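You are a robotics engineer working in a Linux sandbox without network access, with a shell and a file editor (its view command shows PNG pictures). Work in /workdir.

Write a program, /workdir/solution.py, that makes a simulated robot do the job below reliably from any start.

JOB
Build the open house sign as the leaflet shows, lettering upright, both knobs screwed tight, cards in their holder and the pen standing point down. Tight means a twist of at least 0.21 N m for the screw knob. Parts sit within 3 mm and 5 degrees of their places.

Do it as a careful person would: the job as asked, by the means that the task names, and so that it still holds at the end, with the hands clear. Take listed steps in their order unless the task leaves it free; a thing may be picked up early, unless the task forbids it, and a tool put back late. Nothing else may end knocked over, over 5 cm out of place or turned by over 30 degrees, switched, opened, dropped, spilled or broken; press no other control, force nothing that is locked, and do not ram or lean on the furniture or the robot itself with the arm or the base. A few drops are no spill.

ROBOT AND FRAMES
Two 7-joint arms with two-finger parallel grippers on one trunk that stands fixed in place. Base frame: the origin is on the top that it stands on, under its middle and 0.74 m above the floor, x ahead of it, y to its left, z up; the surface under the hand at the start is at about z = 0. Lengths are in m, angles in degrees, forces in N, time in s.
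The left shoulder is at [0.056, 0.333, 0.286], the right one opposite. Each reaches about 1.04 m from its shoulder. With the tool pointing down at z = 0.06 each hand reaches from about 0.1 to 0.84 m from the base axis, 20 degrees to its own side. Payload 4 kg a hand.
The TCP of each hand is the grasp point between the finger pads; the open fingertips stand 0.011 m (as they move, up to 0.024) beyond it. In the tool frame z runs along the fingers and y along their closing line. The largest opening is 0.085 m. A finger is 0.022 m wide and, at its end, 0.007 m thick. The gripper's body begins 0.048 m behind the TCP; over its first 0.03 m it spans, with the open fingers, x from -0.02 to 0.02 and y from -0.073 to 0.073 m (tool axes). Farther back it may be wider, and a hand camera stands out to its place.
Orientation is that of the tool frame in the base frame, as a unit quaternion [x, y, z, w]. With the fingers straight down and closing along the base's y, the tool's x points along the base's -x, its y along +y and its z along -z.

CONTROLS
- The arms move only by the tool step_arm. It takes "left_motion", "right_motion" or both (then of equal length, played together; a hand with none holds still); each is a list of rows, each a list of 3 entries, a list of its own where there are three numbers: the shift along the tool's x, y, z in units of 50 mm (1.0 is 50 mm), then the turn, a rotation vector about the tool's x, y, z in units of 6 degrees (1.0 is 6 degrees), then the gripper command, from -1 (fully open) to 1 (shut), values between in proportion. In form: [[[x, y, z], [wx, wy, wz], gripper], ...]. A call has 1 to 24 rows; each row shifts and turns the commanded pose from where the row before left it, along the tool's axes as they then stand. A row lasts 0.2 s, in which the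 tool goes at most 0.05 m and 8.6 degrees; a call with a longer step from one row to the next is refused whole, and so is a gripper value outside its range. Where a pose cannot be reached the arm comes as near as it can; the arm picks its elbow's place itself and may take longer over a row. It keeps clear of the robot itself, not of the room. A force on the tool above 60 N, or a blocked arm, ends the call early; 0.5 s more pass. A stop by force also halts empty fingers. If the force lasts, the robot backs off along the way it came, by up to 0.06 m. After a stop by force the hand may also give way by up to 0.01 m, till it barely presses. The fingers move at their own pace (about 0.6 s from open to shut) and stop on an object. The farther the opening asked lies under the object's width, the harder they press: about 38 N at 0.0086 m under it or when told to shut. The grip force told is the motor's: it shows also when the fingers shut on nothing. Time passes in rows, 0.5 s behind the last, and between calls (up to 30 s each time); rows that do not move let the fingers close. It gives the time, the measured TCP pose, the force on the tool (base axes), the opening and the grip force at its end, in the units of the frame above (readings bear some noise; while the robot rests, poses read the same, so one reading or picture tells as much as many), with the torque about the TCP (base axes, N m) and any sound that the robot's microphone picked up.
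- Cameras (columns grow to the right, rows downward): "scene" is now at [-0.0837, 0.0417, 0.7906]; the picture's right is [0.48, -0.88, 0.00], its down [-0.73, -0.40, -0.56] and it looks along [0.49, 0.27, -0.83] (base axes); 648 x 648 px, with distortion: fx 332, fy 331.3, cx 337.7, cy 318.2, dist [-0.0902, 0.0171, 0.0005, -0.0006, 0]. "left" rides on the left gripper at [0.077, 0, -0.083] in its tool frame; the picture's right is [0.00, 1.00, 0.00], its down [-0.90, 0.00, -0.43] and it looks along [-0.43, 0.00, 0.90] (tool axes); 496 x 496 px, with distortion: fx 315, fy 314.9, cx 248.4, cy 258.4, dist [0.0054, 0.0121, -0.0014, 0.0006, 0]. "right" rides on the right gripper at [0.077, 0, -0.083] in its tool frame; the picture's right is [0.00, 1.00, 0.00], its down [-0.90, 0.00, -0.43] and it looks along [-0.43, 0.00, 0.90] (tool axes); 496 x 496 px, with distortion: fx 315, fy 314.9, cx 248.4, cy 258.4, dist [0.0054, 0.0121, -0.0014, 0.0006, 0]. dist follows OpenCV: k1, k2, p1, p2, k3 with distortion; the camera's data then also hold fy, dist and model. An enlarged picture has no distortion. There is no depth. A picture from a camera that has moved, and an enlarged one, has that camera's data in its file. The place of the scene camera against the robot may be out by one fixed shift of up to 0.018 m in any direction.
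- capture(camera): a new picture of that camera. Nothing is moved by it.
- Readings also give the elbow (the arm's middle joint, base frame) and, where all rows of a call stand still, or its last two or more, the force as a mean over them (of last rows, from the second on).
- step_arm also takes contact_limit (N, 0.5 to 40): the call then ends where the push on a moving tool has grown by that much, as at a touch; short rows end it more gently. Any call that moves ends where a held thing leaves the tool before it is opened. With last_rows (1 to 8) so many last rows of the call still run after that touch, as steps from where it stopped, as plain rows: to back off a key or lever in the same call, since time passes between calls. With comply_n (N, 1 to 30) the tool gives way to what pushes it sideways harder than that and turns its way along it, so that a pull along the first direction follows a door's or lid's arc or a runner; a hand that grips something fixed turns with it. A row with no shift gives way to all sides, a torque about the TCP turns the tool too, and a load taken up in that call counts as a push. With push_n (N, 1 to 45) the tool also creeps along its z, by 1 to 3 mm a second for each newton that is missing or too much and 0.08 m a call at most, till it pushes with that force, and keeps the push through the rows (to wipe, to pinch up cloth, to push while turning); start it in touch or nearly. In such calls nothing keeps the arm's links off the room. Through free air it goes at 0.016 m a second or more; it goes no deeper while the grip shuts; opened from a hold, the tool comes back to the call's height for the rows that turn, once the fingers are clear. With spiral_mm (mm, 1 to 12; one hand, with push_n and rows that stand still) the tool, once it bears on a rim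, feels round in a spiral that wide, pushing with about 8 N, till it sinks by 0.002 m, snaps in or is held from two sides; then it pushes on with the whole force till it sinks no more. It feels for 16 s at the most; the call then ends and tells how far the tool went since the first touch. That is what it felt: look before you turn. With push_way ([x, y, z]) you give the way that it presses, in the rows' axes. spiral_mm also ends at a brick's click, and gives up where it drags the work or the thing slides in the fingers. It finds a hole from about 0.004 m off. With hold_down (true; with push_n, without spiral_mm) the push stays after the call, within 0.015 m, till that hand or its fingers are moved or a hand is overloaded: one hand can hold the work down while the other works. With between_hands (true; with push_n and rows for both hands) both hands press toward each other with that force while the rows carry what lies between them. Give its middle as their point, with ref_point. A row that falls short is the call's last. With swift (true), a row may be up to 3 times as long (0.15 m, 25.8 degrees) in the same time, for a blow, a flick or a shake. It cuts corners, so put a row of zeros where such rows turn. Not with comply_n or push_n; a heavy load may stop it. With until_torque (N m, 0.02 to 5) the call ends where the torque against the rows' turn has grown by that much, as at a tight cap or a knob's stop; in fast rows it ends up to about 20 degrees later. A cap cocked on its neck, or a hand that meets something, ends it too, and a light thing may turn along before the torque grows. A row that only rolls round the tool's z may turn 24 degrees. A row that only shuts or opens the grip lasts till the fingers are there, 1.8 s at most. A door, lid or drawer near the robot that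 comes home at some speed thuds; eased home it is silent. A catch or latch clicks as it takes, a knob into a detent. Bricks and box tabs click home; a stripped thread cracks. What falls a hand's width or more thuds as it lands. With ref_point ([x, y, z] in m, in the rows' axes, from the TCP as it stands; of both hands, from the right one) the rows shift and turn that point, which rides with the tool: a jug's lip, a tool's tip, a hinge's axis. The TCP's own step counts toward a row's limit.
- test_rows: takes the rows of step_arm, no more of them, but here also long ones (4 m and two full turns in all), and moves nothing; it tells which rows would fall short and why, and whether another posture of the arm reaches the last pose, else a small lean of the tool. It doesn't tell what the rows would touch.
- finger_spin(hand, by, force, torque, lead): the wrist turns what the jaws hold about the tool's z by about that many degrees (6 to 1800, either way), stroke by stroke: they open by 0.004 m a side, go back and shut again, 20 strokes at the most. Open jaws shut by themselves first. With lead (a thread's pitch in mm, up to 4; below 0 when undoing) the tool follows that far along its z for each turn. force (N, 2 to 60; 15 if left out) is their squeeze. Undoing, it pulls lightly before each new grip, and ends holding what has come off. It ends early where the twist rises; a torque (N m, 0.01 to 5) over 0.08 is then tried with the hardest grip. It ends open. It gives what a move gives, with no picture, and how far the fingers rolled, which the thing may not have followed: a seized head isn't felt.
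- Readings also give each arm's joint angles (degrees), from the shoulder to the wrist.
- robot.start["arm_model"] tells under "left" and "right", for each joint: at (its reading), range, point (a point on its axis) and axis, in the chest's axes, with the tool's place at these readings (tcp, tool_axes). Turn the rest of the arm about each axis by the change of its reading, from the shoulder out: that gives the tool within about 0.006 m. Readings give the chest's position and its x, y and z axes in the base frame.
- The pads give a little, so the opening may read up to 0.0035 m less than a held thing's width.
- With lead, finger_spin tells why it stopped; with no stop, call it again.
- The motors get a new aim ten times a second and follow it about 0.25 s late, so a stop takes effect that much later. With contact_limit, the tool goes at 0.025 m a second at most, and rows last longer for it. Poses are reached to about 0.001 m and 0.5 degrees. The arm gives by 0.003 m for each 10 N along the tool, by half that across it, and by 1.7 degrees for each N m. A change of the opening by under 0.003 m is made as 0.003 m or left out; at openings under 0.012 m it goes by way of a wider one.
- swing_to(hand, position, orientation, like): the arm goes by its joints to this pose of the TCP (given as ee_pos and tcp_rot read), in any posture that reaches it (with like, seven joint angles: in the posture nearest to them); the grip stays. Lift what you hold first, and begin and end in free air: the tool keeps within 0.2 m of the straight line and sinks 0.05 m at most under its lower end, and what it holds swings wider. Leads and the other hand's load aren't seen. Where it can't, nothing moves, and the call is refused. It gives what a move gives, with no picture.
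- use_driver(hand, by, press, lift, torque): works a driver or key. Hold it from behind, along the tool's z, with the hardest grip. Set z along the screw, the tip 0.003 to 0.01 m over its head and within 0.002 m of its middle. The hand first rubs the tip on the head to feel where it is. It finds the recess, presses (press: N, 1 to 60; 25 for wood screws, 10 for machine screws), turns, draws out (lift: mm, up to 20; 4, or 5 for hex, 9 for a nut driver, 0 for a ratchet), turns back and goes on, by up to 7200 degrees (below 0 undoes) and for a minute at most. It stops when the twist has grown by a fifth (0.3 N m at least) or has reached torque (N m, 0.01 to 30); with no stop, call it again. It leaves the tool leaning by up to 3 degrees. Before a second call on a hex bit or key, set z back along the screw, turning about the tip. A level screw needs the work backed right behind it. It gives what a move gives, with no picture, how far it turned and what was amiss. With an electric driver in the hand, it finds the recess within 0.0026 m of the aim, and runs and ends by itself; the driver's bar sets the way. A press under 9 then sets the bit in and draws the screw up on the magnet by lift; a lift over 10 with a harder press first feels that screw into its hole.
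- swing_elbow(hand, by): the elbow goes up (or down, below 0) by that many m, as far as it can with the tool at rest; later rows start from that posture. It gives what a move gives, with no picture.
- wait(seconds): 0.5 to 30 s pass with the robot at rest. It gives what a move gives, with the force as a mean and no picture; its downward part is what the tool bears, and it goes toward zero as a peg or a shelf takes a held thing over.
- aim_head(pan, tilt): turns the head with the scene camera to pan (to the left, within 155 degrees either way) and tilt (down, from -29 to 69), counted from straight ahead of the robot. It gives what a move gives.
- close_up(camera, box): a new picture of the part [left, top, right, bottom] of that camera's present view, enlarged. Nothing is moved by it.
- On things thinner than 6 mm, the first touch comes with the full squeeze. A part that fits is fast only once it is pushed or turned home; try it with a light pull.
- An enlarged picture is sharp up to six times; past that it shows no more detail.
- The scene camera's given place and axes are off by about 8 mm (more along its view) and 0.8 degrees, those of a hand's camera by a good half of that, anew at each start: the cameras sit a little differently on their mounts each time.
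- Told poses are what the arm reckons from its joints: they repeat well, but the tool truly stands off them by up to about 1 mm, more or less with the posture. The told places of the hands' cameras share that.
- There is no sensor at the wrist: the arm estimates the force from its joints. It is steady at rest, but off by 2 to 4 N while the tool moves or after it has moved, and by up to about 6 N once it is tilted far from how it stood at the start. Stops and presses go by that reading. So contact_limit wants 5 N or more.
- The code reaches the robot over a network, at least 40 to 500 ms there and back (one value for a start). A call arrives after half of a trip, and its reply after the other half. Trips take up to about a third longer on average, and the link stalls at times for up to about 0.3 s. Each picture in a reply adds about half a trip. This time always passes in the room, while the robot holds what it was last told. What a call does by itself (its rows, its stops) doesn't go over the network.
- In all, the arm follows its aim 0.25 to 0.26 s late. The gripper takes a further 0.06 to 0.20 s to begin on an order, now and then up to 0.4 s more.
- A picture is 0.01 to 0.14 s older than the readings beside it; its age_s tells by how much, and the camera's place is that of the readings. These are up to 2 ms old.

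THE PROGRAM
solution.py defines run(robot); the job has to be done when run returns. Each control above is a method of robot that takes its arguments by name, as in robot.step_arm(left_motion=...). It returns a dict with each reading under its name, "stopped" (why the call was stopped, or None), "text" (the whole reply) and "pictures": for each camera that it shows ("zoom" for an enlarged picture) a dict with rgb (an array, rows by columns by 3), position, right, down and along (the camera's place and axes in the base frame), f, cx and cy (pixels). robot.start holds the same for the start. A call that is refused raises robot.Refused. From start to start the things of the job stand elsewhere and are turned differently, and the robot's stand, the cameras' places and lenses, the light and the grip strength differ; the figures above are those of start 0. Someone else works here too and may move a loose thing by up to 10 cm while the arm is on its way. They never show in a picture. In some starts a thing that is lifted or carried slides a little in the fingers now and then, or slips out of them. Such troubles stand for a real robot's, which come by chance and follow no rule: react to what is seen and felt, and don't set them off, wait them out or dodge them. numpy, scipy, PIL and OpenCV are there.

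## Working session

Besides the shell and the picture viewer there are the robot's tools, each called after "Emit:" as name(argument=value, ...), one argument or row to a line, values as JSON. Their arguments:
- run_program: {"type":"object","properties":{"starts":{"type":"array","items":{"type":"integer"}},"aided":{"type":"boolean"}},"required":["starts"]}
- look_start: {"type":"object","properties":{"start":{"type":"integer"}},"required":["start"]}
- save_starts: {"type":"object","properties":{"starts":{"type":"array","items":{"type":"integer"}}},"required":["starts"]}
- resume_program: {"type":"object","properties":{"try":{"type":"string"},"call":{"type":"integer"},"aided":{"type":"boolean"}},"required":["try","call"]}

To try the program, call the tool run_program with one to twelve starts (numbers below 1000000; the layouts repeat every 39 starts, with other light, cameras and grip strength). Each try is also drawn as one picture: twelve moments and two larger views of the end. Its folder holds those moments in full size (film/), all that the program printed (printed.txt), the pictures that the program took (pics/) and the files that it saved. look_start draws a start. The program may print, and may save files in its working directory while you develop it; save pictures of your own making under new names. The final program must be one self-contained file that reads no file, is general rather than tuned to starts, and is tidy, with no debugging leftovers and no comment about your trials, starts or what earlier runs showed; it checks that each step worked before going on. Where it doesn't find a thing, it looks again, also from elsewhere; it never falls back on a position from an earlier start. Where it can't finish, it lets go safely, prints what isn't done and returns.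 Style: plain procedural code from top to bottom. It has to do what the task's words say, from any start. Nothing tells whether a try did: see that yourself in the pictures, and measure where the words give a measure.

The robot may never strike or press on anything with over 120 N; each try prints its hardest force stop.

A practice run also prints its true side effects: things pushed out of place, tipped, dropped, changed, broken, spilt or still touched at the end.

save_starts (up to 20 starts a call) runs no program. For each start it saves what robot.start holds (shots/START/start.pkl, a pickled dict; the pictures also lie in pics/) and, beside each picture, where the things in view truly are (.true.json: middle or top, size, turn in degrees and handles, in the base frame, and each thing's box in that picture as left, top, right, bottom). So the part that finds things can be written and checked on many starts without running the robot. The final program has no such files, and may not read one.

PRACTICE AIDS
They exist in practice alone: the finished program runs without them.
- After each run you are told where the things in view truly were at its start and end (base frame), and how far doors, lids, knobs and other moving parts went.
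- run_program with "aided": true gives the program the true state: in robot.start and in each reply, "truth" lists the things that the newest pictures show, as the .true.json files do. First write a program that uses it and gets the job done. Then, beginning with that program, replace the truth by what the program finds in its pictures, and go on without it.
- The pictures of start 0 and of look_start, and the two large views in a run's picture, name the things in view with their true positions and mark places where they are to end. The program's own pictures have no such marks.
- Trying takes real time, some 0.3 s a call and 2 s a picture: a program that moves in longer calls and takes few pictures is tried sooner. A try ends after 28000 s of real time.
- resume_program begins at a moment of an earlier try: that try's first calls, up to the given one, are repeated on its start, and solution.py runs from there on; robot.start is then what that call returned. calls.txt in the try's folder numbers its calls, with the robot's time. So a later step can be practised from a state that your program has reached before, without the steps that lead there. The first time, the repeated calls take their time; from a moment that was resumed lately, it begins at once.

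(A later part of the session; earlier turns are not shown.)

```bash
cd /workdir && ls && wc -l src/*.py dev.py off.py
```

```text
a.png
b.png
build.sh
c.png
dd.sh
dev.py
devreach.py
devsurvey.py
dry.py
e1.py
ed.py
lg
m1.py
m2.py
m3.py
m4.py
m5.py
mont.py
off.py
pics
resume.txt
runs
sh.py
shots
sm.py
solution.py
src
src_021
src_023
start0
t1.py
t2.py
t3.py
t4.py
t5.py
t6.py
t7.py
tab.py
why.py
  137 src/a_geom.py
  104 src/b_fit.py
  104 src/c_arm.py
  193 src/d_parts.py
  169 src/e_move.py
  132 src/f_see.py
  274 src/g_find.py
  145 src/h_plan.py
  524 src/i_job.py
   97 dev.py
   49 off.py
 1928 total
```

```bash
cd /workdir && cat src/a_geom.py src/b_fit.py src/c_arm.py
```

```text
import cv2
import numpy as np
from scipy.spatial.transform import Rotation

# ---------------------------------------------------------------- frames

X, Y, Z = np.eye(3)


def frame(p=(0, 0, 0), R=None):
    T = np.eye(4)
    T[:3, 3] = p
    if R is not None:
        T[:3, :3] = R
    return T


def turn(axis, degrees):
    return frame(R=cv2.Rodrigues(np.radians(degrees) * np.asarray(axis, float))[0])


def nudge(x):
    """Frame from a shift (m) and a rotation vector (degrees)."""
    return frame(x[:3], cv2.Rodrigues(np.radians(np.asarray(x[3:6], float)))[0])


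def offset(T):
    """Shift (m) and rotation vector (degrees) of a frame."""
    return np.r_[T[:3, 3], np.degrees(Rotation.from_matrix(T[:3, :3]).as_rotvec())]


def inv(T):
    return frame(-T[:3, :3].T @ T[:3, 3], T[:3, :3].T)


def apply(T, points):
    return np.asarray(points, float) @ T[:3, :3].T + T[:3, 3]


def norm(v):
    return np.linalg.norm(v, axis=-1)


def unit(v):
    v = np.asarray(v, float)
    return v / np.maximum(norm(v), 1e-12)[..., None]


def angle(a, b):
    return np.degrees(np.arccos(np.clip(unit(a) @ unit(b), -1, 1)))


def heading(v):
    return np.degrees(np.arctan2(v[1], v[0]))


def wrap(degrees):
    return (degrees + 180) % 360 - 180


def shifted(T, d):
    return frame(d) @ T


def about(point, T):
    """The turn T taken about a point."""
    return frame(point) @ T @ frame(-np.asarray(point))


# ---------------------------------------------------------------- edge models
# An edge is a row: two ends, the normals of its two faces, and 1 if it shows only as an outline.

def box_edges(lo, hi):
    rows = []
    for k in range(3):
        i, j = (k + 1) % 3, (k + 2) % 3
        for si in (-1, 1):
            for sj in (-1, 1):
                a = np.array(lo, float)
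                a[i], a[j] = (hi if si > 0 else lo)[i], (hi if sj > 0 else lo)[j]
                b = a.copy()
                b[k] = hi[k]
                rows.append(np.r_[a, b, si * np.eye(3)[i], sj * np.eye(3)[j], 0])
    return np.array(rows)


def rim_edges(corners, z, up=Z):
    pts = np.c_[np.array(corners, float), np.full(len(corners), z)]
    return np.array([np.r_[a, b, up, up, 0] for a, b in zip(pts, np.roll(pts, -1, 0))])


def rectangle(x, y, half_x, half_y):
    return [(x - half_x, y - half_y), (x + half_x, y - half_y), (x + half_x, y + half_y), (x - half_x, y + half_y)]


def circle(x, y, radius, sides=24):
    a = np.arange(sides) * 2 * np.pi / sides
    return np.c_[x + radius * np.cos(a), y + radius * np.sin(a)]


def lathe_edges(profile, creases=(), sides=36):
    """Edges of a body turned about z from (radius, z) points that go from foot to top."""
    a = np.arange(sides + 1) * 2 * np.pi / sides
    ring = np.c_[np.cos(a), np.sin(a), 0 * a]
    between = unit(ring[1:] + ring[:-1])
    points = [r * ring + z * Z for r, z in profile]
    faces = [unit((z1 - z0) * between + (r0 - r1) * Z) for (r0, z0), (r1, z1) in zip(profile, profile[1:])]
    faces = [np.tile(-Z, (sides, 1))] + faces + [np.tile(Z, (sides, 1))]
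    rows = []
    for k, p in enumerate(points):
        rows.append(np.c_[p[:-1], p[1:], faces[k], faces[k + 1], np.full(sides, k not in creases)])
        if k:
            rows.append(np.c_[points[k - 1][:-1], p[:-1], faces[k], np.roll(faces[k], 1, 0), np.ones(sides)])
    return np.vstack(rows)


def solid(lo, hi, T=None):
    """A box as its middle's frame and its half sizes."""
    lo, hi = np.array(lo, float), np.array(hi, float)
    middle = frame((lo + hi) / 2)
    return (middle if T is None else T @ middle), (hi - lo) / 2


def placed(T, solids):
    return [(T @ S, half) for S, half in solids]


def hidden(eye, points, solids, margin=0.0):
    """Which points lie behind one of the solids, seen from the eye."""
    out = np.zeros(len(points), bool)
    for S, half in solids:
        o = (eye - S[:3, 3]) @ S[:3, :3]
        d = (points - eye) @ S[:3, :3] + 1e-12
        t0, t1 = (-half - margin - o) / d, (half + margin - o) / d
        near, far = np.minimum(t0, t1).max(1), np.maximum(t0, t1).min(1)
        out |= (near < far) & (near < 1) & (near > 0)
    return out

# ---------------------------------------------------------------- fitting models to pictures

def project(view, points):
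    """Pixels of points given in the camera's frame."""
    return points[..., :2] / np.maximum(points[..., 2:], 1e-3) * view['f'] + view['centre']


def pick(image, uv):
    """The nearest pixels; the rim's for points outside the picture."""
    at = np.clip(uv + 0.5, 0, np.array(image.shape[1::-1]) - 1).astype(np.int32)
    return image[at[..., 1], at[..., 0]]


def edge_points(view, model, M, screens=(), step=5.0):
    """Points on the edges that show, closer on short ones, and their directions; M leads into the camera's frame."""
    E = model['edges']
    eye = np.linalg.inv(M)[:3, 3]
    sight = unit(eye - (E[:, :3] + E[:, 3:6]) / 2)
    first, second = (sight * E[:, 6:9]).sum(1) > 0, (sight * E[:, 9:12]).sum(1) > 0
    E = E[np.where(E[:, 12] > 0, first != second, first | second)]
    E = E[(apply(M, E[:, :3])[:, 2] > 0.02) & (apply(M, E[:, 3:6])[:, 2] > 0.02)]
    length = np.minimum(norm(project(view, apply(M, E[:, :3])) - project(view, apply(M, E[:, 3:6]))), 4000)
    size, square = norm(E[:, :3] - E[:, 3:6]), np.abs(E[:, 6:12]).sum(1) == 2
    length *= np.where(square & (size > 0.005), np.sqrt(size.max(initial=0) / size) ** 0.8, 1)
    ends = np.cumsum(length)
    marks = np.arange(step / 2, ends[-1] if len(ends) else 0, step)
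    which = np.searchsorted(ends, marks)
    share = (ends[which] - marks) / length[which]
    along = E[which, 3:6] - E[which, :3]
    points = E[which, 3:6] - share[:, None] * along
    seen = pick(view['open'], project(view, apply(M, points))) > 0
    points, along = points[seen], unit(along[seen])
    seen = ~hidden(eye, points, model['cores'], -0.0004) & ~hidden(np.zeros(3), apply(M, points), screens, -0.0004)
    return points[seen], along[seen]


def edge_normals(view, M, points, along):
    uv = project(view, apply(M, points))
    tangent = unit(project(view, apply(M, points + 1e-4 * along)) - uv)
    return uv, tangent[:, ::-1] * [1, -1]


def sample(image, uv):
    uv = uv.astype(np.float32)
    return cv2.remap(image, uv[..., 0], uv[..., 1], cv2.INTER_LINEAR, borderMode=cv2.BORDER_REPLICATE)


def nearest_edges(view, uv, normal, reach):
    """For each point the likeliest edge across it: how far off in pixels, and how clear (0 to 1)."""
    span = int(np.ceil(reach)) + 2
    steps = np.arange(-span, span + 1)
    line = uv[:, None] + steps[None, :, None] * normal[:, None]
    side = (normal[:, ::-1] * [1, -1])[:, None]
    profile = sum(sample(view['image'], line + k * side) for k in (-2, -1, 0, 1, 2)) / 5
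    slope = norm(profile[:, 2:] - profile[:, :-2])
    mid, before, after = slope[:, 1:-1], slope[:, :-2], slope[:, 2:]
    clear = mid ** 2 / (mid ** 2 + view['faint'] ** 2) * ((mid >= before) & (mid > after))
    best = np.argmax(clear * mid ** 0.3 * np.exp(-0.5 * (steps[2:-2] / (0.6 * reach)) ** 2), 1)
    rows = np.arange(len(uv))
    m, b, a = mid[rows, best], before[rows, best], after[rows, best]
    fine = np.clip(0.5 * (a - b) / np.maximum(2 * m - a - b, 1e-9), -0.5, 0.5)
    return steps[2:-2][best] + fine, clear[rows, best]


def fit(jobs, sigma, reach, step=5.0):
    """Finds the numbers x (0 give or take sigma) that lay models on their edges in pictures.

    A job is (view, model, function from x to the model's frame in the camera's, screens in the camera's frame).
    reach is how far off (m) the edges may be at first. Gives x and, for each job, how many edge points it has and found."""
    sigma = np.array(sigma, float)
    x = np.zeros(len(sigma))
    free = np.flatnonzero(sigma)
    tally = np.zeros((len(jobs), 2))
    for narrowing in (1, 0.6, 0.35, 0.2, 0.1, 0.05, 0):
        marks = []
        for k, (view, model, place, screens) in enumerate(jobs):
            M = place(x)
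            points, along = edge_points(view, model, M, screens, step)
            tally[k] = 0
            if len(points) < 4:
                continue
            uv, normal = edge_normals(view, M, points, along)
            scale = view['f'] / np.median(apply(M, points)[:, 2])
            pixels = np.clip(reach * narrowing * scale, 2.5, 60)
            off, clear = nearest_edges(view, uv, normal, pixels)
            tally[k] = len(off), np.sum(clear * np.exp(-0.5 * (off / max(1.2, 0.0003 * scale)) ** 2))
            marks.append((view, place, points, uv + off[:, None] * normal, normal, clear, pixels))
        for _ in range(3):
            H, g = np.eye(len(free)), -x[free] / sigma[free]
            for view, place, points, goal, normal, clear, pixels in marks:
                M = place(x)
                now = project(view, apply(M, points))
                miss = ((goal - now) * normal).sum(1)
                J = np.zeros((len(points), len(free)))
                for i, k in enumerate(free):
                    moved = place(x + 1e-3 * sigma * (np.arange(len(x)) == k))
                    if not np.array_equal(moved, M):
                        J[:, i] = ((project(view, apply(moved, points)) - now) * normal).sum(1) * 1e3
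                weight = clear / (1 + (miss / (0.3 * pixels)) ** 2) ** 2 / (0.6 * pixels) ** 2
                H += J.T @ (weight[:, None] * J)
                g += J.T @ (weight * miss)
            x[free] += np.linalg.solve(H, g) * sigma[free]
    return x, tally

# ---------------------------------------------------------------- the arm's shape and reach

SHOULDER = np.array([0.06, 0.33, 0.286])
UPPER_ARM, FOREARM, HAND, SIDESTEP = 0.4208, 0.3143, 0.3095, 0.0246
JOINT_LOW = np.array([-150, -60, 10, -105, 8, -165])
JOINT_HIGH = np.array([100, 100, 144.5, 105, 112, 165])
DOWN = turn(Y, 180)
MOUNT = frame([0.077, 0, -0.0827]) @ turn(Z, 90) @ turn(X, -25.5)
WIDEST = 0.0853
ROBOT_BODY = ([solid([-0.02, -0.048, 0], [0.02, 0.048, 0.34], frame(SHOULDER * [1, 1, 0]) @ turn(Z, a))
               for a in (0, 45, 90, 135)]
              + [solid([-0.05, -0.045, 0], [0.06, 0.045, 0.9])])


def fingertip(width):
    """How far the fingers end beyond the TCP."""
    return np.sqrt(0.0575 ** 2 - (width / 2 - 0.0057) ** 2) - 0.033


def chain(a, b, count, xs, radius):
    """Balls along a finger's link from a to b (both given as y, z)."""
    return [(x, y, z, radius) for y, z in np.linspace(a, b, count) for x in xs]


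def hand_balls(width):
    """The gripper, its camera and the wrist as balls (x, y, z, radius) in the tool's frame."""
    w, tip = width / 2, fingertip(width)
    crank = 0.8 * (1 - width / WIDEST)
    knuckle = (0.0306 + 0.0317 * np.cos(crank - 0.12), -0.0835 + 0.0317 * np.sin(crank - 0.12))
    joint = (w + 0.0257, tip - 0.052)
    finger = (chain((w, tip), (w + 0.0065, tip), 2, (-0.011, 0, 0.011), 0)
              + chain((w + 0.0033, tip - 0.007), (w + 0.0033, tip - 0.034), 4, (-0.0077, 0.0077), 0.0033)
              + chain((w + 0.008, tip - 0.011), (w + 0.008, tip - 0.035), 3, (-0.003, 0.003), 0.005)
              + chain((w + 0.016, tip - 0.044), joint, 2, (0,), 0.008)
              + chain(joint, knuckle, 5, (0,), 0.0075)
              + chain((0.046, -0.08), (0.046, -0.08), 1, (0,), 0.012)
              + chain((w + 0.0085, tip - 0.0445), (0.0132, -0.0775), 3, (-0.0135, 0.0135), 0.006))
    side = finger + [(-0.015, 0.022, -0.08, 0.016), (0.015, 0.022, -0.08, 0.016), (0.058, 0.025, -0.175, 0.025)]
    middle = ([(0, 0, -0.1, 0.038), (0.083, 0, -0.097, 0.021), (0.055, 0, -0.112, 0.014),
               (-0.04, 0, -0.105, 0.02), (-0.04, 0, -0.128, 0.02)]
              + [(0, 0, z, 0.046) for z in (-0.135, -0.17, -0.21, -0.25)] + [(0, 0, -HAND, 0.06)])
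    return np.vstack([side, np.array(side) * [1, -1, 1, 1], middle])


HAND_BALLS = np.array([hand_balls(mm / 1000) for mm in range(86)], np.float32)


def balls_at(width):
    return HAND_BALLS[np.clip(np.round(np.asarray(width) * 1000).astype(int), 0, 85)]


def clearance(tools, balls, solids, floor=0.0):
    """The least gap (up to 0.04 m) between the balls and the table or the solids, for each pose of the tool."""
    tools = tools.astype(np.float32)
    centres = balls[..., :3].astype(np.float32) @ tools[:, :3, :3].transpose(0, 2, 1) + tools[:, None, :3, 3]
    radii = np.broadcast_to(balls[..., 3], centres.shape[:2])
    least = np.minimum((centres[..., 2] - radii).min(1) - floor, 0.04)
    lo, hi = centres.min(0) - radii[0, :, None] - 0.04, centres.max(0) + radii[0, :, None] + 0.04
    for S, half in solids:
        span = np.abs(S[:3, :3]) @ half
        near = ((lo < S[:3, 3] + span) & (hi > S[:3, 3] - span)).all(1)
        if near.any():
            q = np.abs((centres[:, near] - np.float32(S[:3, 3])) @ np.float32(S[:3, :3])) - np.float32(half)
            outside = np.maximum(q, 0)
            gaps = np.sqrt(np.einsum('nki,nki->nk', outside, outside)) - radii[:, near]
            least = np.minimum(least, np.where(gaps > 0, gaps, -1).min(1))
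    return least


def turns(axis, degrees):
    return Rotation.from_rotvec(np.radians(degrees)[:, None] * axis).as_matrix()


def joints_for(tools):
    """Angles of joints 1, 2, 4, 5, 6 and 7 for poses of the tool, with the elbow up and joint 3 at zero."""
    x, y, h = (tools[:, :3, 3] - HAND * tools[:, :3, 2] - SHOULDER).T
    r = np.sqrt(np.maximum(x * x + y * y - SIDESTEP ** 2, 1e-6))
    d = np.hypot(r, h)
    lift = np.arccos(np.clip((UPPER_ARM ** 2 + d * d - FOREARM ** 2) / (2 * UPPER_ARM * d), -1, 1))
    bend = np.arccos(np.clip((d * d - UPPER_ARM ** 2 - FOREARM ** 2) / (2 * UPPER_ARM * FOREARM), -1, 1))
    j1, j2, j4 = np.degrees([np.arctan2(SIDESTEP, r) - np.arctan2(y, x), np.arctan2(r, h) - lift, bend])
    W = turns(Y, -j2 - j4) @ turns(Z, j1) @ tools[:, :3, :3]
    j5, j6, j7 = np.degrees([np.arctan2(W[:, 1, 2], W[:, 0, 2]), np.arccos(np.clip(W[:, 2, 2], -1, 1)),
                             np.arctan2(-W[:, 2, 1], W[:, 2, 0])])
    return np.c_[j1, j2, j4, j5, j6, j7]


def tools_for(joints):
    j1, j2, j4, j5, j6, j7 = joints.T
    plane = turns(Z, -j1)
    upper, fore = plane @ turns(Y, j2), plane @ turns(Y, j2 + j4)
    tools = np.tile(np.eye(4), (len(joints), 1, 1))
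    tools[:, :3, :3] = fore @ turns(Z, j5) @ turns(Y, j6) @ turns(Z, j7 + 180)
    tools[:, :3, 3] = (SHOULDER + SIDESTEP * plane[:, :, 1] + UPPER_ARM * upper[:, :, 2] + FOREARM * fore[:, :, 2]
                       + HAND * tools[:, :3, 2])
    return tools


def strain(tools):
    """Zero for poses that the arm reaches with ease, more near its limits, infinite beyond them."""
    joints = joints_for(tools)
    spare = np.minimum(joints - JOINT_LOW, JOINT_HIGH - joints) / [20, 20, 7, 30, 15, 25]
    return np.where(spare.min(1) < 0, np.inf, (np.maximum(1 - spare, 0) ** 2).sum(1))
```

```bash
cd /workdir && cat src/d_parts.py src/e_move.py
```

```text
# ---------------------------------------------------------------- the parts of the kit
# Each part's frame has z up and y along the sign, as the part stands in the finished sign.

MAT_TOP, ROOM_ROUND_MAT = 0.008, 0.225
POST_X, POST_Y, POST_HEIGHT = 0.035, 0.098, 0.147
RECESS, PEN_HOLE = (-0.03, 0.04, -0.007), (-0.03, -0.075, -0.018)
KNOB_SHAPE = [(0.0109, 0), (0.0109, 0.0124), (0.0147, 0.016), (0.0147, 0.028), (0.0102, 0.0344), (0.005, 0.0369)]
PEN_SHAPE = [(0.0035, 0), (0.0055, 0.003), (0.0055, 0.028), (0.0055, 0.12), (0.004, 0.128)]
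UPRIGHT, ON_FACE, ON_END = [np.eye(4)], [turn(Y, 90)], [turn(X, 90)]
HALF_TURNS = [np.eye(4), turn(Z, 180)]
ALL_ROUND = [turn(Z, a) for a in range(0, 360, 15)]
SKEWS = [0, 7, -7, 15, -15, 24, -24, 34, -34, 45, -45]
BLOCK_SKEWS = [(a, 0, 0.0007 * abs(a)) for a in SKEWS]


def grid(*axes):
    return np.stack(np.meshgrid(*axes, indexing='ij'), -1).reshape(-1, len(axes))


def steps(first, last, step):
    return np.linspace(first, last, int(np.ceil((last - first) / step - 1e-6)) + 1)


def skeleton(solids, spacing):
    """Points along the edges of solids."""
    points = []
    for S, half in solids:
        inner = grid(*(steps(-h, h, spacing) for h in half))
        points.append(apply(S, inner[(np.abs(inner) > half - 1e-9).sum(1) >= 2]))
    return np.vstack(points)


def face_points(S, half):
    """Points well within the faces of a solid."""
    shares = grid(*[[-1, -0.7, -0.25, 0.25, 0.7, 1]] * 3)
    return apply(S, shares[(np.abs(shares) == 1).sum(1) == 1] * half)


def ways_to_grip(lo, hi, axis, points, leans, enough, seats=((0, 0, 0),)):
    """Tool poses that close across one axis of the box lo..hi, with one of its points at one of the tool's seats.

    Gives the poses, their widths, and their pad areas on the box as a share of what is enough."""
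    lo, hi, across = np.array(lo), np.array(hi), np.eye(3)[axis]
    way = -Z if axis < 2 else X
    square = frame(R=np.c_[np.cross(across, way), across, way])
    attitudes = [turn(across, a) @ square @ flip @ inv(frame(seat)) for a in leans for flip in HALF_TURNS for seat in seats]
    poses = np.array([shifted(T, p + across * ((lo + hi) / 2 - p)) for p in points for T in attitudes])
    width = hi[axis] - lo[axis]
    pad = grid(steps(-0.01, 0.01, 0.002), [0], fingertip(width) - steps(0.001, 0.037, 0.002))
    spots = pad @ poses[:, :3, :3].transpose(0, 2, 1) + poses[:, None, :3, 3]
    hold = ((spots > lo) & (spots < hi)).all(2).sum(1) * 4e-6 / enough
    return poses[hold > 0.6], np.full((hold > 0.6).sum(), width), hold[hold > 0.6]


def make_kind(colour, hull, edges=None, cores=None, outline=None, grips=(), **more):
    """All that is known of a kind of part.

    hull: boxes that hold it, the main one first; cores: boxes within it; outline: the box that it looks like;
    twins: turns that leave it the same; lookalikes: turns that leave its outline nearly the same;
    lies: how it may be found; rests: how it may be put down; rack: the boxes of the rack that it comes in;
    marks: spots of another colour; lumps: its convex pieces; bias: how much upright poses are favoured;
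    skews: how far it may be turned and tipped by the closing fingers, and how much wider they open for that."""
    hull = [solid(*box) for box in hull]
    kind = dict(colour=colour, hull=hull, middle=hull[0][0][:3, 3], skin=skeleton(hull, 0.016),
                cores=hull if cores is None else [solid(*box) for box in cores],
                outline=solid(*outline) if outline else hull[0],
                edges=np.vstack(edges or [box_edges(S[:3, 3] - half, S[:3, 3] + half) for S, half in hull]),
                twins=UPRIGHT, lookalikes=UPRIGHT, lies=UPRIGHT, rests=[], rack=[], marks=[], lumps=[],
                bias=0.0, skews=[(0, 0, 0)])
    kind.update(more)
    kind['paint'] = [(colour, face_points(*kind['outline']))] + kind['marks']
    if grips:
        poses, widths, holds = (np.concatenate(each) for each in zip(*(ways_to_grip(*grip) for grip in grips)))
        fits = clearance(poses, balls_at(widths + 0.007), hull, -1) > 0.002
        poses, widths, holds = poses[fits], widths[fits], holds[fits]
        sights = (kind['skin'] - (poses @ MOUNT)[:, None, :3, 3]) @ (poses @ MOUNT)[:, :3, :3]
        unseen = (sights[..., 1] < -0.77 * sights[..., 2]).any(1)
        aside = norm((poses[:, :3, 3] + 0.006 * poses[:, :3, 2] - kind['middle'])[:, :2])
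        kind.update(grasps=poses, widths=widths,
                    costs=12 * np.maximum(1 - holds, 0) ** 2 + 1.5 * unseen + (aside / 0.035) ** 2)
    return kind


def base_kind():
    body = [-0.065, -0.125, -0.026], [0.065, 0.125, 0]
    holes = [rectangle(POST_X, y, 0.0073, 0.0073) for y in (-POST_Y, POST_Y)]
    holes += [circle(*PEN_HOLE[:2], 0.006), rectangle(*RECESS[:2], 0.014, 0.051)]
    return make_kind('walnut', [body], [box_edges(*body)] + [rim_edges(hole, 0) for hole in holes],
                     lookalikes=HALF_TURNS)


def leaflet_kind():
    kind = make_kind('white', [([-0.001, -0.21, 0], [0.001, 0.21, 0.31])], lies=[turn(Y, 31)])
    prop = solid([-0.001, -0.21, -0.27], [0.001, 0.21, 0], frame([0, 0, 0.31]) @ turn(Y, -38))
    kind['hull'] = kind['hull'] + [prop]
    kind['skin'] = skeleton(kind['hull'], 0.05)
    return kind


def post_kind():
    body = [-0.01, -0.01, 0], [0.01, 0.01, POST_HEIGHT]
    tenon = [-0.007, -0.007, -0.018], [0.007, 0.007, 0]
    stud = [-0.004, -0.004, POST_HEIGHT], [0.004, 0.004, POST_HEIGHT + 0.02]
    box = box_edges(*body)
    notched = (box[:, [1, 2, 4, 5]] == [0.01, POST_HEIGHT] * 2).all(1)
    notch = [(-0.01, 0.01), (-0.005, 0.01), (-0.005, 0.004), (0.005, 0.004), (0.005, 0.01), (0.01, 0.01)]
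    edges = [box[~notched], rim_edges(notch, POST_HEIGHT)[:-1], box_edges([-0.007, -0.007, -0.016], tenon[1]),
             lathe_edges([(0.004, POST_HEIGHT), (0.004, POST_HEIGHT + 0.019)], sides=16),
             [np.r_[x, 0.01, 0, x, 0.01, POST_HEIGHT - 0.01, Y, Y, 0] for x in (-0.0036, 0.0036)]]
    points = grid([0], [0], [0.13, 0.115, 0.1, 0.085])
    return make_kind('white', [body, tenon, stud], edges,
                     [body, ([-0.003, -0.003, POST_HEIGHT], [0.003, 0.003, POST_HEIGHT + 0.019])],
                     grips=[(*body, axis, points, range(-90, 91, 15), 5e-4) for axis in (0, 1)],
                     lookalikes=ALL_ROUND[::2], lies=UPRIGHT + ON_FACE, rests=ON_FACE + ON_END,
                     rack=[solid([-0.014, -0.014, -0.018], [0.014, 0.014, 0])])


def panel_kind(colour, height, sunk):
    body = [-0.003, -0.093, 0], [0.003, 0.093, height]
    points = grid([0], steps(-0.024, 0.024, 0.006), height + steps(-0.006, 0.015, 0.003))
    return make_kind(colour, [body], grips=[(*body, 0, points, range(-24, 25, 3), 4e-4)],
                     lies=UPRIGHT + ON_FACE, rack=[solid([-0.011, -0.1, 0], [0.011, 0.1, sunk])])


def rail_kind():
    body = [-0.011, -0.118, 0], [0.011, 0.118, 0.01]
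    holes = [rim_edges(circle(0, y, 0.0049), 0.01) for y in (-POST_Y, POST_Y)]
    points = grid([0], steps(-0.024, 0.024, 0.006), steps(0.006, 0.021, 0.003))
    return make_kind('white', [body], [box_edges(*body)] + holes,
                     grips=[(*body, 0, points, range(-24, 1, 6), 2.2e-4)], twins=HALF_TURNS,
                     lies=[frame(0.012 * Z)] + UPRIGHT, rests=UPRIGHT,
                     rack=[solid([-0.021, y - 0.006, -0.012], [0.021, y + 0.006, 0]) for y in (-0.059, 0.059)])


def knob_kind():
    band = [-0.015, -0.0025, 0.0155], [0.015, 0.0025, 0.0285]
    seats = grid([-0.005, 0, 0.005], [0], [0.005, 0.009, 0.013, 0.017])
    rings = [np.c_[circle(0, 0, r, 12), np.full(12, z)] for r, z in KNOB_SHAPE]
    return make_kind('brass', [([-0.015, -0.015, 0], [0.015, 0.015, 0.0373])], [lathe_edges(KNOB_SHAPE, [0])],
                     [([-0.0075, -0.0075, 0], [0.0075, 0.0075, 0.034]), ([-0.01, -0.01, 0.016], [0.01, 0.01, 0.028])],
                     ([-0.0105, -0.0105, 0.005], [0.0105, 0.0105, 0.033]),
                     [(*band, 0, [0.022 * Z], steps(-180, 0, 7.5), 5.5e-5, seats),
                      ([-0.004, -0.004, 0], [0.004, 0.004, 0.037], 2, [0 * Z], [0], 9e-5, seats)],
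                     twins=ALL_ROUND, rests=UPRIGHT + ON_END, lumps=[np.vstack(rings[:2]), np.vstack(rings[1:])],
                     skews=[(a, tip, 0.0001 * np.hypot(a, tip)) for tip in (0, 20, -20) for a in SKEWS])


def block_grips(body):
    """Grips by the faces from above, and by the upper and lower edge for a block that lies on a face."""
    height, along = body[1][2], steps(-0.048, 0.048, 0.008)
    off_face = np.outer([-1, 1], body[1][0] + np.array([0.004, 0.009, 0.011, 0.013])).ravel()
    return [(*body, 0, grid([0], along, steps(height - 0.021, height + 0.009, 0.005)), steps(-75, 0, 7.5), 3.5e-4),
            (*body, 2, grid(off_face, along, [0]), [-45, -30, 0, 30, 45, 135, 150, 180, 210, 225], 1.7e-4)]


def holder_kind():
    body = [-0.013, -0.05, 0], [0.013, 0.05, 0.028]
    return make_kind('black', [body], [box_edges(*body), rim_edges(rectangle(0, 0, 0.0081, 0.046), 0.028)],
                     grips=block_grips(body), bias=0.1, skews=BLOCK_SKEWS, twins=HALF_TURNS,
                     lies=UPRIGHT + ON_END, rests=UPRIGHT + ON_END,
                     lookalikes=[turn(Y, a) for a in (0, -12, 12, -25, 25, 90, 180, 270)])


def cards_kind():
    body = [-0.007, -0.0445, 0], [0.007, 0.0445, 0.051]
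    stripe = [np.r_[side * 0.007, -0.0445, 0.047, side * 0.007, 0.0445, 0.047, side * X, side * X, 0]
              for side in (-1, 1)]
    return make_kind('white', [body], [box_edges(*body), stripe], grips=block_grips(body), twins=HALF_TURNS,
                     skews=BLOCK_SKEWS, lies=UPRIGHT + ON_FACE + ON_END, rests=UPRIGHT + ON_FACE + ON_END,
                     lookalikes=[np.eye(4), turn(Y, 10), turn(Y, -10), turn(X, 180)],
                     marks=[('teal', grid([-0.007, 0.007], steps(-0.04, 0.04, 0.01), [0.049]))])


def pen_kind():
    barrel = [-0.0055, -0.002, 0.03], [0.0055, 0.002, 0.118]
    return make_kind('teal', [([-0.0055, -0.0055, 0], [0.0055, 0.0055, 0.128])], [lathe_edges(PEN_SHAPE, [2, 4], 24)],
                     [([-0.0038, -0.0038, 0.003], [0.0038, 0.0038, 0.12])],
                     ([-0.004, -0.004, 0.028], [0.004, 0.004, 0.126]),
                     [(*barrel, 0, grid([0], [0], [0.095, 0.11]), steps(-90, 0, 7.5), 9e-5,
                       grid([0], [0], [0.006, 0.014]))],
                     twins=ALL_ROUND, lies=UPRIGHT + ON_END, rests=ON_END, lookalikes=[np.eye(4), turn(X, 180)],
                     rack=[solid([-0.012, -0.012, 0], [0.012, 0.012, 0.022])])


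def make_kit():
    """The things of the job, in the order in which they are looked for."""
    post, knob = post_kind(), knob_kind()
    return {'mat': make_kind('grey', [([-0.14, -0.36, 0], [0.14, 0.36, MAT_TOP])]), 'base': base_kind(),
            'leaflet': leaflet_kind(), 'rail': rail_kind(), 'first post': post, 'second post': post,
            'red panel': panel_kind('red', 0.086, 0.03), 'green strip': panel_kind('green', 0.03, 0.013),
            'blue strip': panel_kind('blue', 0.03, 0.013), 'pen': pen_kind(), 'first knob': knob,
            'second knob': knob, 'holder': holder_kind(), 'cards': cards_kind()}

# ---------------------------------------------------------------- moving the left arm

# robot, readings, aim (the commanded pose), opening, load (a part's name and its pose in the tool's frame),
# way out (the poses that lead from a tight place into free air)
hand = {}
# by name: kind, pose (None while unknown), the solids of its rack, and how far the work on it has come
things = {}
# solids for whatever else stands on the table
clutter = []


class Trouble(Exception):
    """A step did not work."""


class NoGrip(Trouble):
    """A part lies where the fingers cannot get at it."""


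def tool_pose(side='left'):
    readings = hand['readings']
    return frame(readings[side + '_ee_pos'], Rotation.from_quat(readings[side + '_tcp_rot']).as_matrix())


def grip_width():
    return hand['readings']['left_grip_width']


def rows_along(start, path, grip, pace=0.04):
    rows = []
    for goal in path:
        shift, spin = goal[:3, 3] - start[:3, 3], offset(inv(start) @ goal)[3:]
        count = int(max(1, np.ceil(norm(shift) / pace), np.ceil(norm(spin) / 7.5)))
        for i in range(count):
            axes = (start @ nudge(np.r_[0, 0, 0, spin * i / count]))[:3, :3]
            rows.append([(axes.T @ shift / count / 0.05).tolist(), (spin / count / 6).tolist(), grip])
        start = goal
    return rows


def grip_command():
    return float(np.clip(1 - 2 * hand['opening'] / WIDEST, -1, 1))


def follow(path, pace=0.04, **options):
    """Takes the tool through the poses. Gives why it was stopped, or None."""
    rows = rows_along(hand['aim'], path, grip_command(), pace)
    for i in range(0, len(rows), 24):
        hand['readings'] = hand['robot'].step_arm(left_motion=rows[i:i + 24], **options)
        stopped = hand['readings']['stopped']
        if stopped:
            settle()
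            hand['aim'] = tool_pose()
            return stopped
    hand['aim'] = path[-1]
    return None


def move(path, **options):
    """Like follow, where the whole way has to be free."""
    stopped = follow(path, **options)
    if stopped:
        raise Trouble('the arm was stopped: ' + stopped)
    miss = offset(inv(path[-1]) @ tool_pose())
    if norm(miss[:3]) > 0.006 or norm(miss[3:]) > 2:
        raise Trouble('the arm fell short of its aim')


def settle():
    hand['readings'] = hand['robot'].wait(seconds=0.5)


def set_opening(width):
    """Opens or shuts the fingers, and gives the opening that they reach."""
    hand['opening'] = min(width, WIDEST)
    follow([hand['aim']])
    return grip_width()


def walls():
    """The table stands in a corner: solids beyond the mat's far side and beyond its left end."""
    if things['mat']['pose'] is None:
        return []
    x, y = body_points('mat')[:, :2].max(0) + ROOM_ROUND_MAT
    return [solid([x + 0.025, -2, 0], [2, 2, 2]), solid([-2, y, 0], [2, 2, 2])]


def obstacles(*leave_out):
    """The solids that the hand has to keep clear of."""
    return ROBOT_BODY + walls() + clutter + racks() + hulls(*leave_out)


def carried_balls():
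    balls = balls_at(grip_width())
    if not hand['load']:
        return balls
    name, within = hand['load']
    points = apply(within, things[name]['kind']['skin'])
    return np.vstack([balls, np.c_[points, np.full(len(points), 0.001)]])


def raised(T, z):
    return shifted(T, Z * max(z - T[2, 3], 0))


def lifted(T, z):
    """The pose raised toward a height, as far as the wrist can keep the tool's attitude."""
    poses = np.array([raised(T, height) for height in steps(T[2, 3], max(z, T[2, 3]), 0.01)])
    joints = joints_for(poses)
    easy = (joints[:, 4] < 114) & (joints[:, 2] > 8) & (joints[:, 2] < 145) & (np.abs(joints[:, 3]) < 120)
    return poses[max(np.argmin(np.r_[easy, False]) - 1, 0)]


def route(goal):
    """The lowest clear way to a pose: straight up, across by the joints, in an arch if need be, straight down."""
    start, balls = hand['aim'], carried_balls()
    solids = obstacles(hand['load'] and hand['load'][0])
    best, best_gap = None, 0.003
    for arch, crest in [(0, 0.5), *grid([12, 24, 36], [0.5, 0.15, 0.85])]:
        for z in steps(min(start[2, 3], goal[2, 3], 0.55), 0.56, 0.015):
            ends = np.array([lifted(start, z), lifted(goal, z)])
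            joints = joints_for(ends)
            length = max(np.abs(joints[1] - joints[0]).max() / 2, 100 * norm(ends[1, :3, 3] - ends[0, :3, 3]))
            joints = np.linspace(*joints, 2 + int(length + 2 * arch))
            joints[:, 1] -= np.interp(np.linspace(0, 1, len(joints)), [0, crest, 1], [0, arch, 0])
            across = tools_for(joints)
            gap = clearance(across, balls, solids).min()
            if gap > best_gap + 0.0002 * arch and np.allclose(across[[0, -1]], ends, atol=1e-4):
                best, best_gap = [ends[0], *across[3:-2:3], ends[1]], gap
            if best_gap > 0.02:
                return best
        if best is not None and best_gap > 0.02 - 0.0006 * arch:
            break
    if best is None:
        raise Trouble('there is no clear way for the arm')
    return best


def square_elbow():
    """Brings the elbow back over the arm's line, which keeps the wrist's joints where they were planned."""
    j1, j2, j4, j5, j6, j7 = joints_for(hand['aim'][None])[0].tolist()
    room = clearance(hand['aim'][None], carried_balls(), obstacles(hand['load'] and hand['load'][0]))[0]
    if abs(hand['readings']['left_joint angles'][2]) > 20 and room > 0.02:
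        try:
            hand['readings'] = hand['robot'].swing_to(
                hand='left', position=hand['aim'][:3, 3].tolist(), like=[j1, j2, 0, j4, j5, j6, j7],
                orientation=Rotation.from_matrix(hand['aim'][:3, :3]).as_quat().tolist())
        except hand['robot'].Refused:
            pass


def travel(goal):
    path = route(goal)
    if path[0][2, 3] > hand['aim'][2, 3] + 0.002:
        move(path[:1])
    move(path[1:])
    square_elbow()
    if goal[2, 3] < hand['aim'][2, 3] - 0.0001:
        move([goal], pace=0.03)


def park_right_arm():
    """Lifts the right hand, then takes it off to its own side."""
    start = tool_pose('right')
    high = raised(start, 0.38)
    rows = rows_along(start, [high, frame([0.35, -0.3, high[2, 3]], high[:3, :3])], -1)
    for i in range(0, len(rows), 24):
        hand['readings'] = hand['robot'].step_arm(right_motion=rows[i:i + 24])
```

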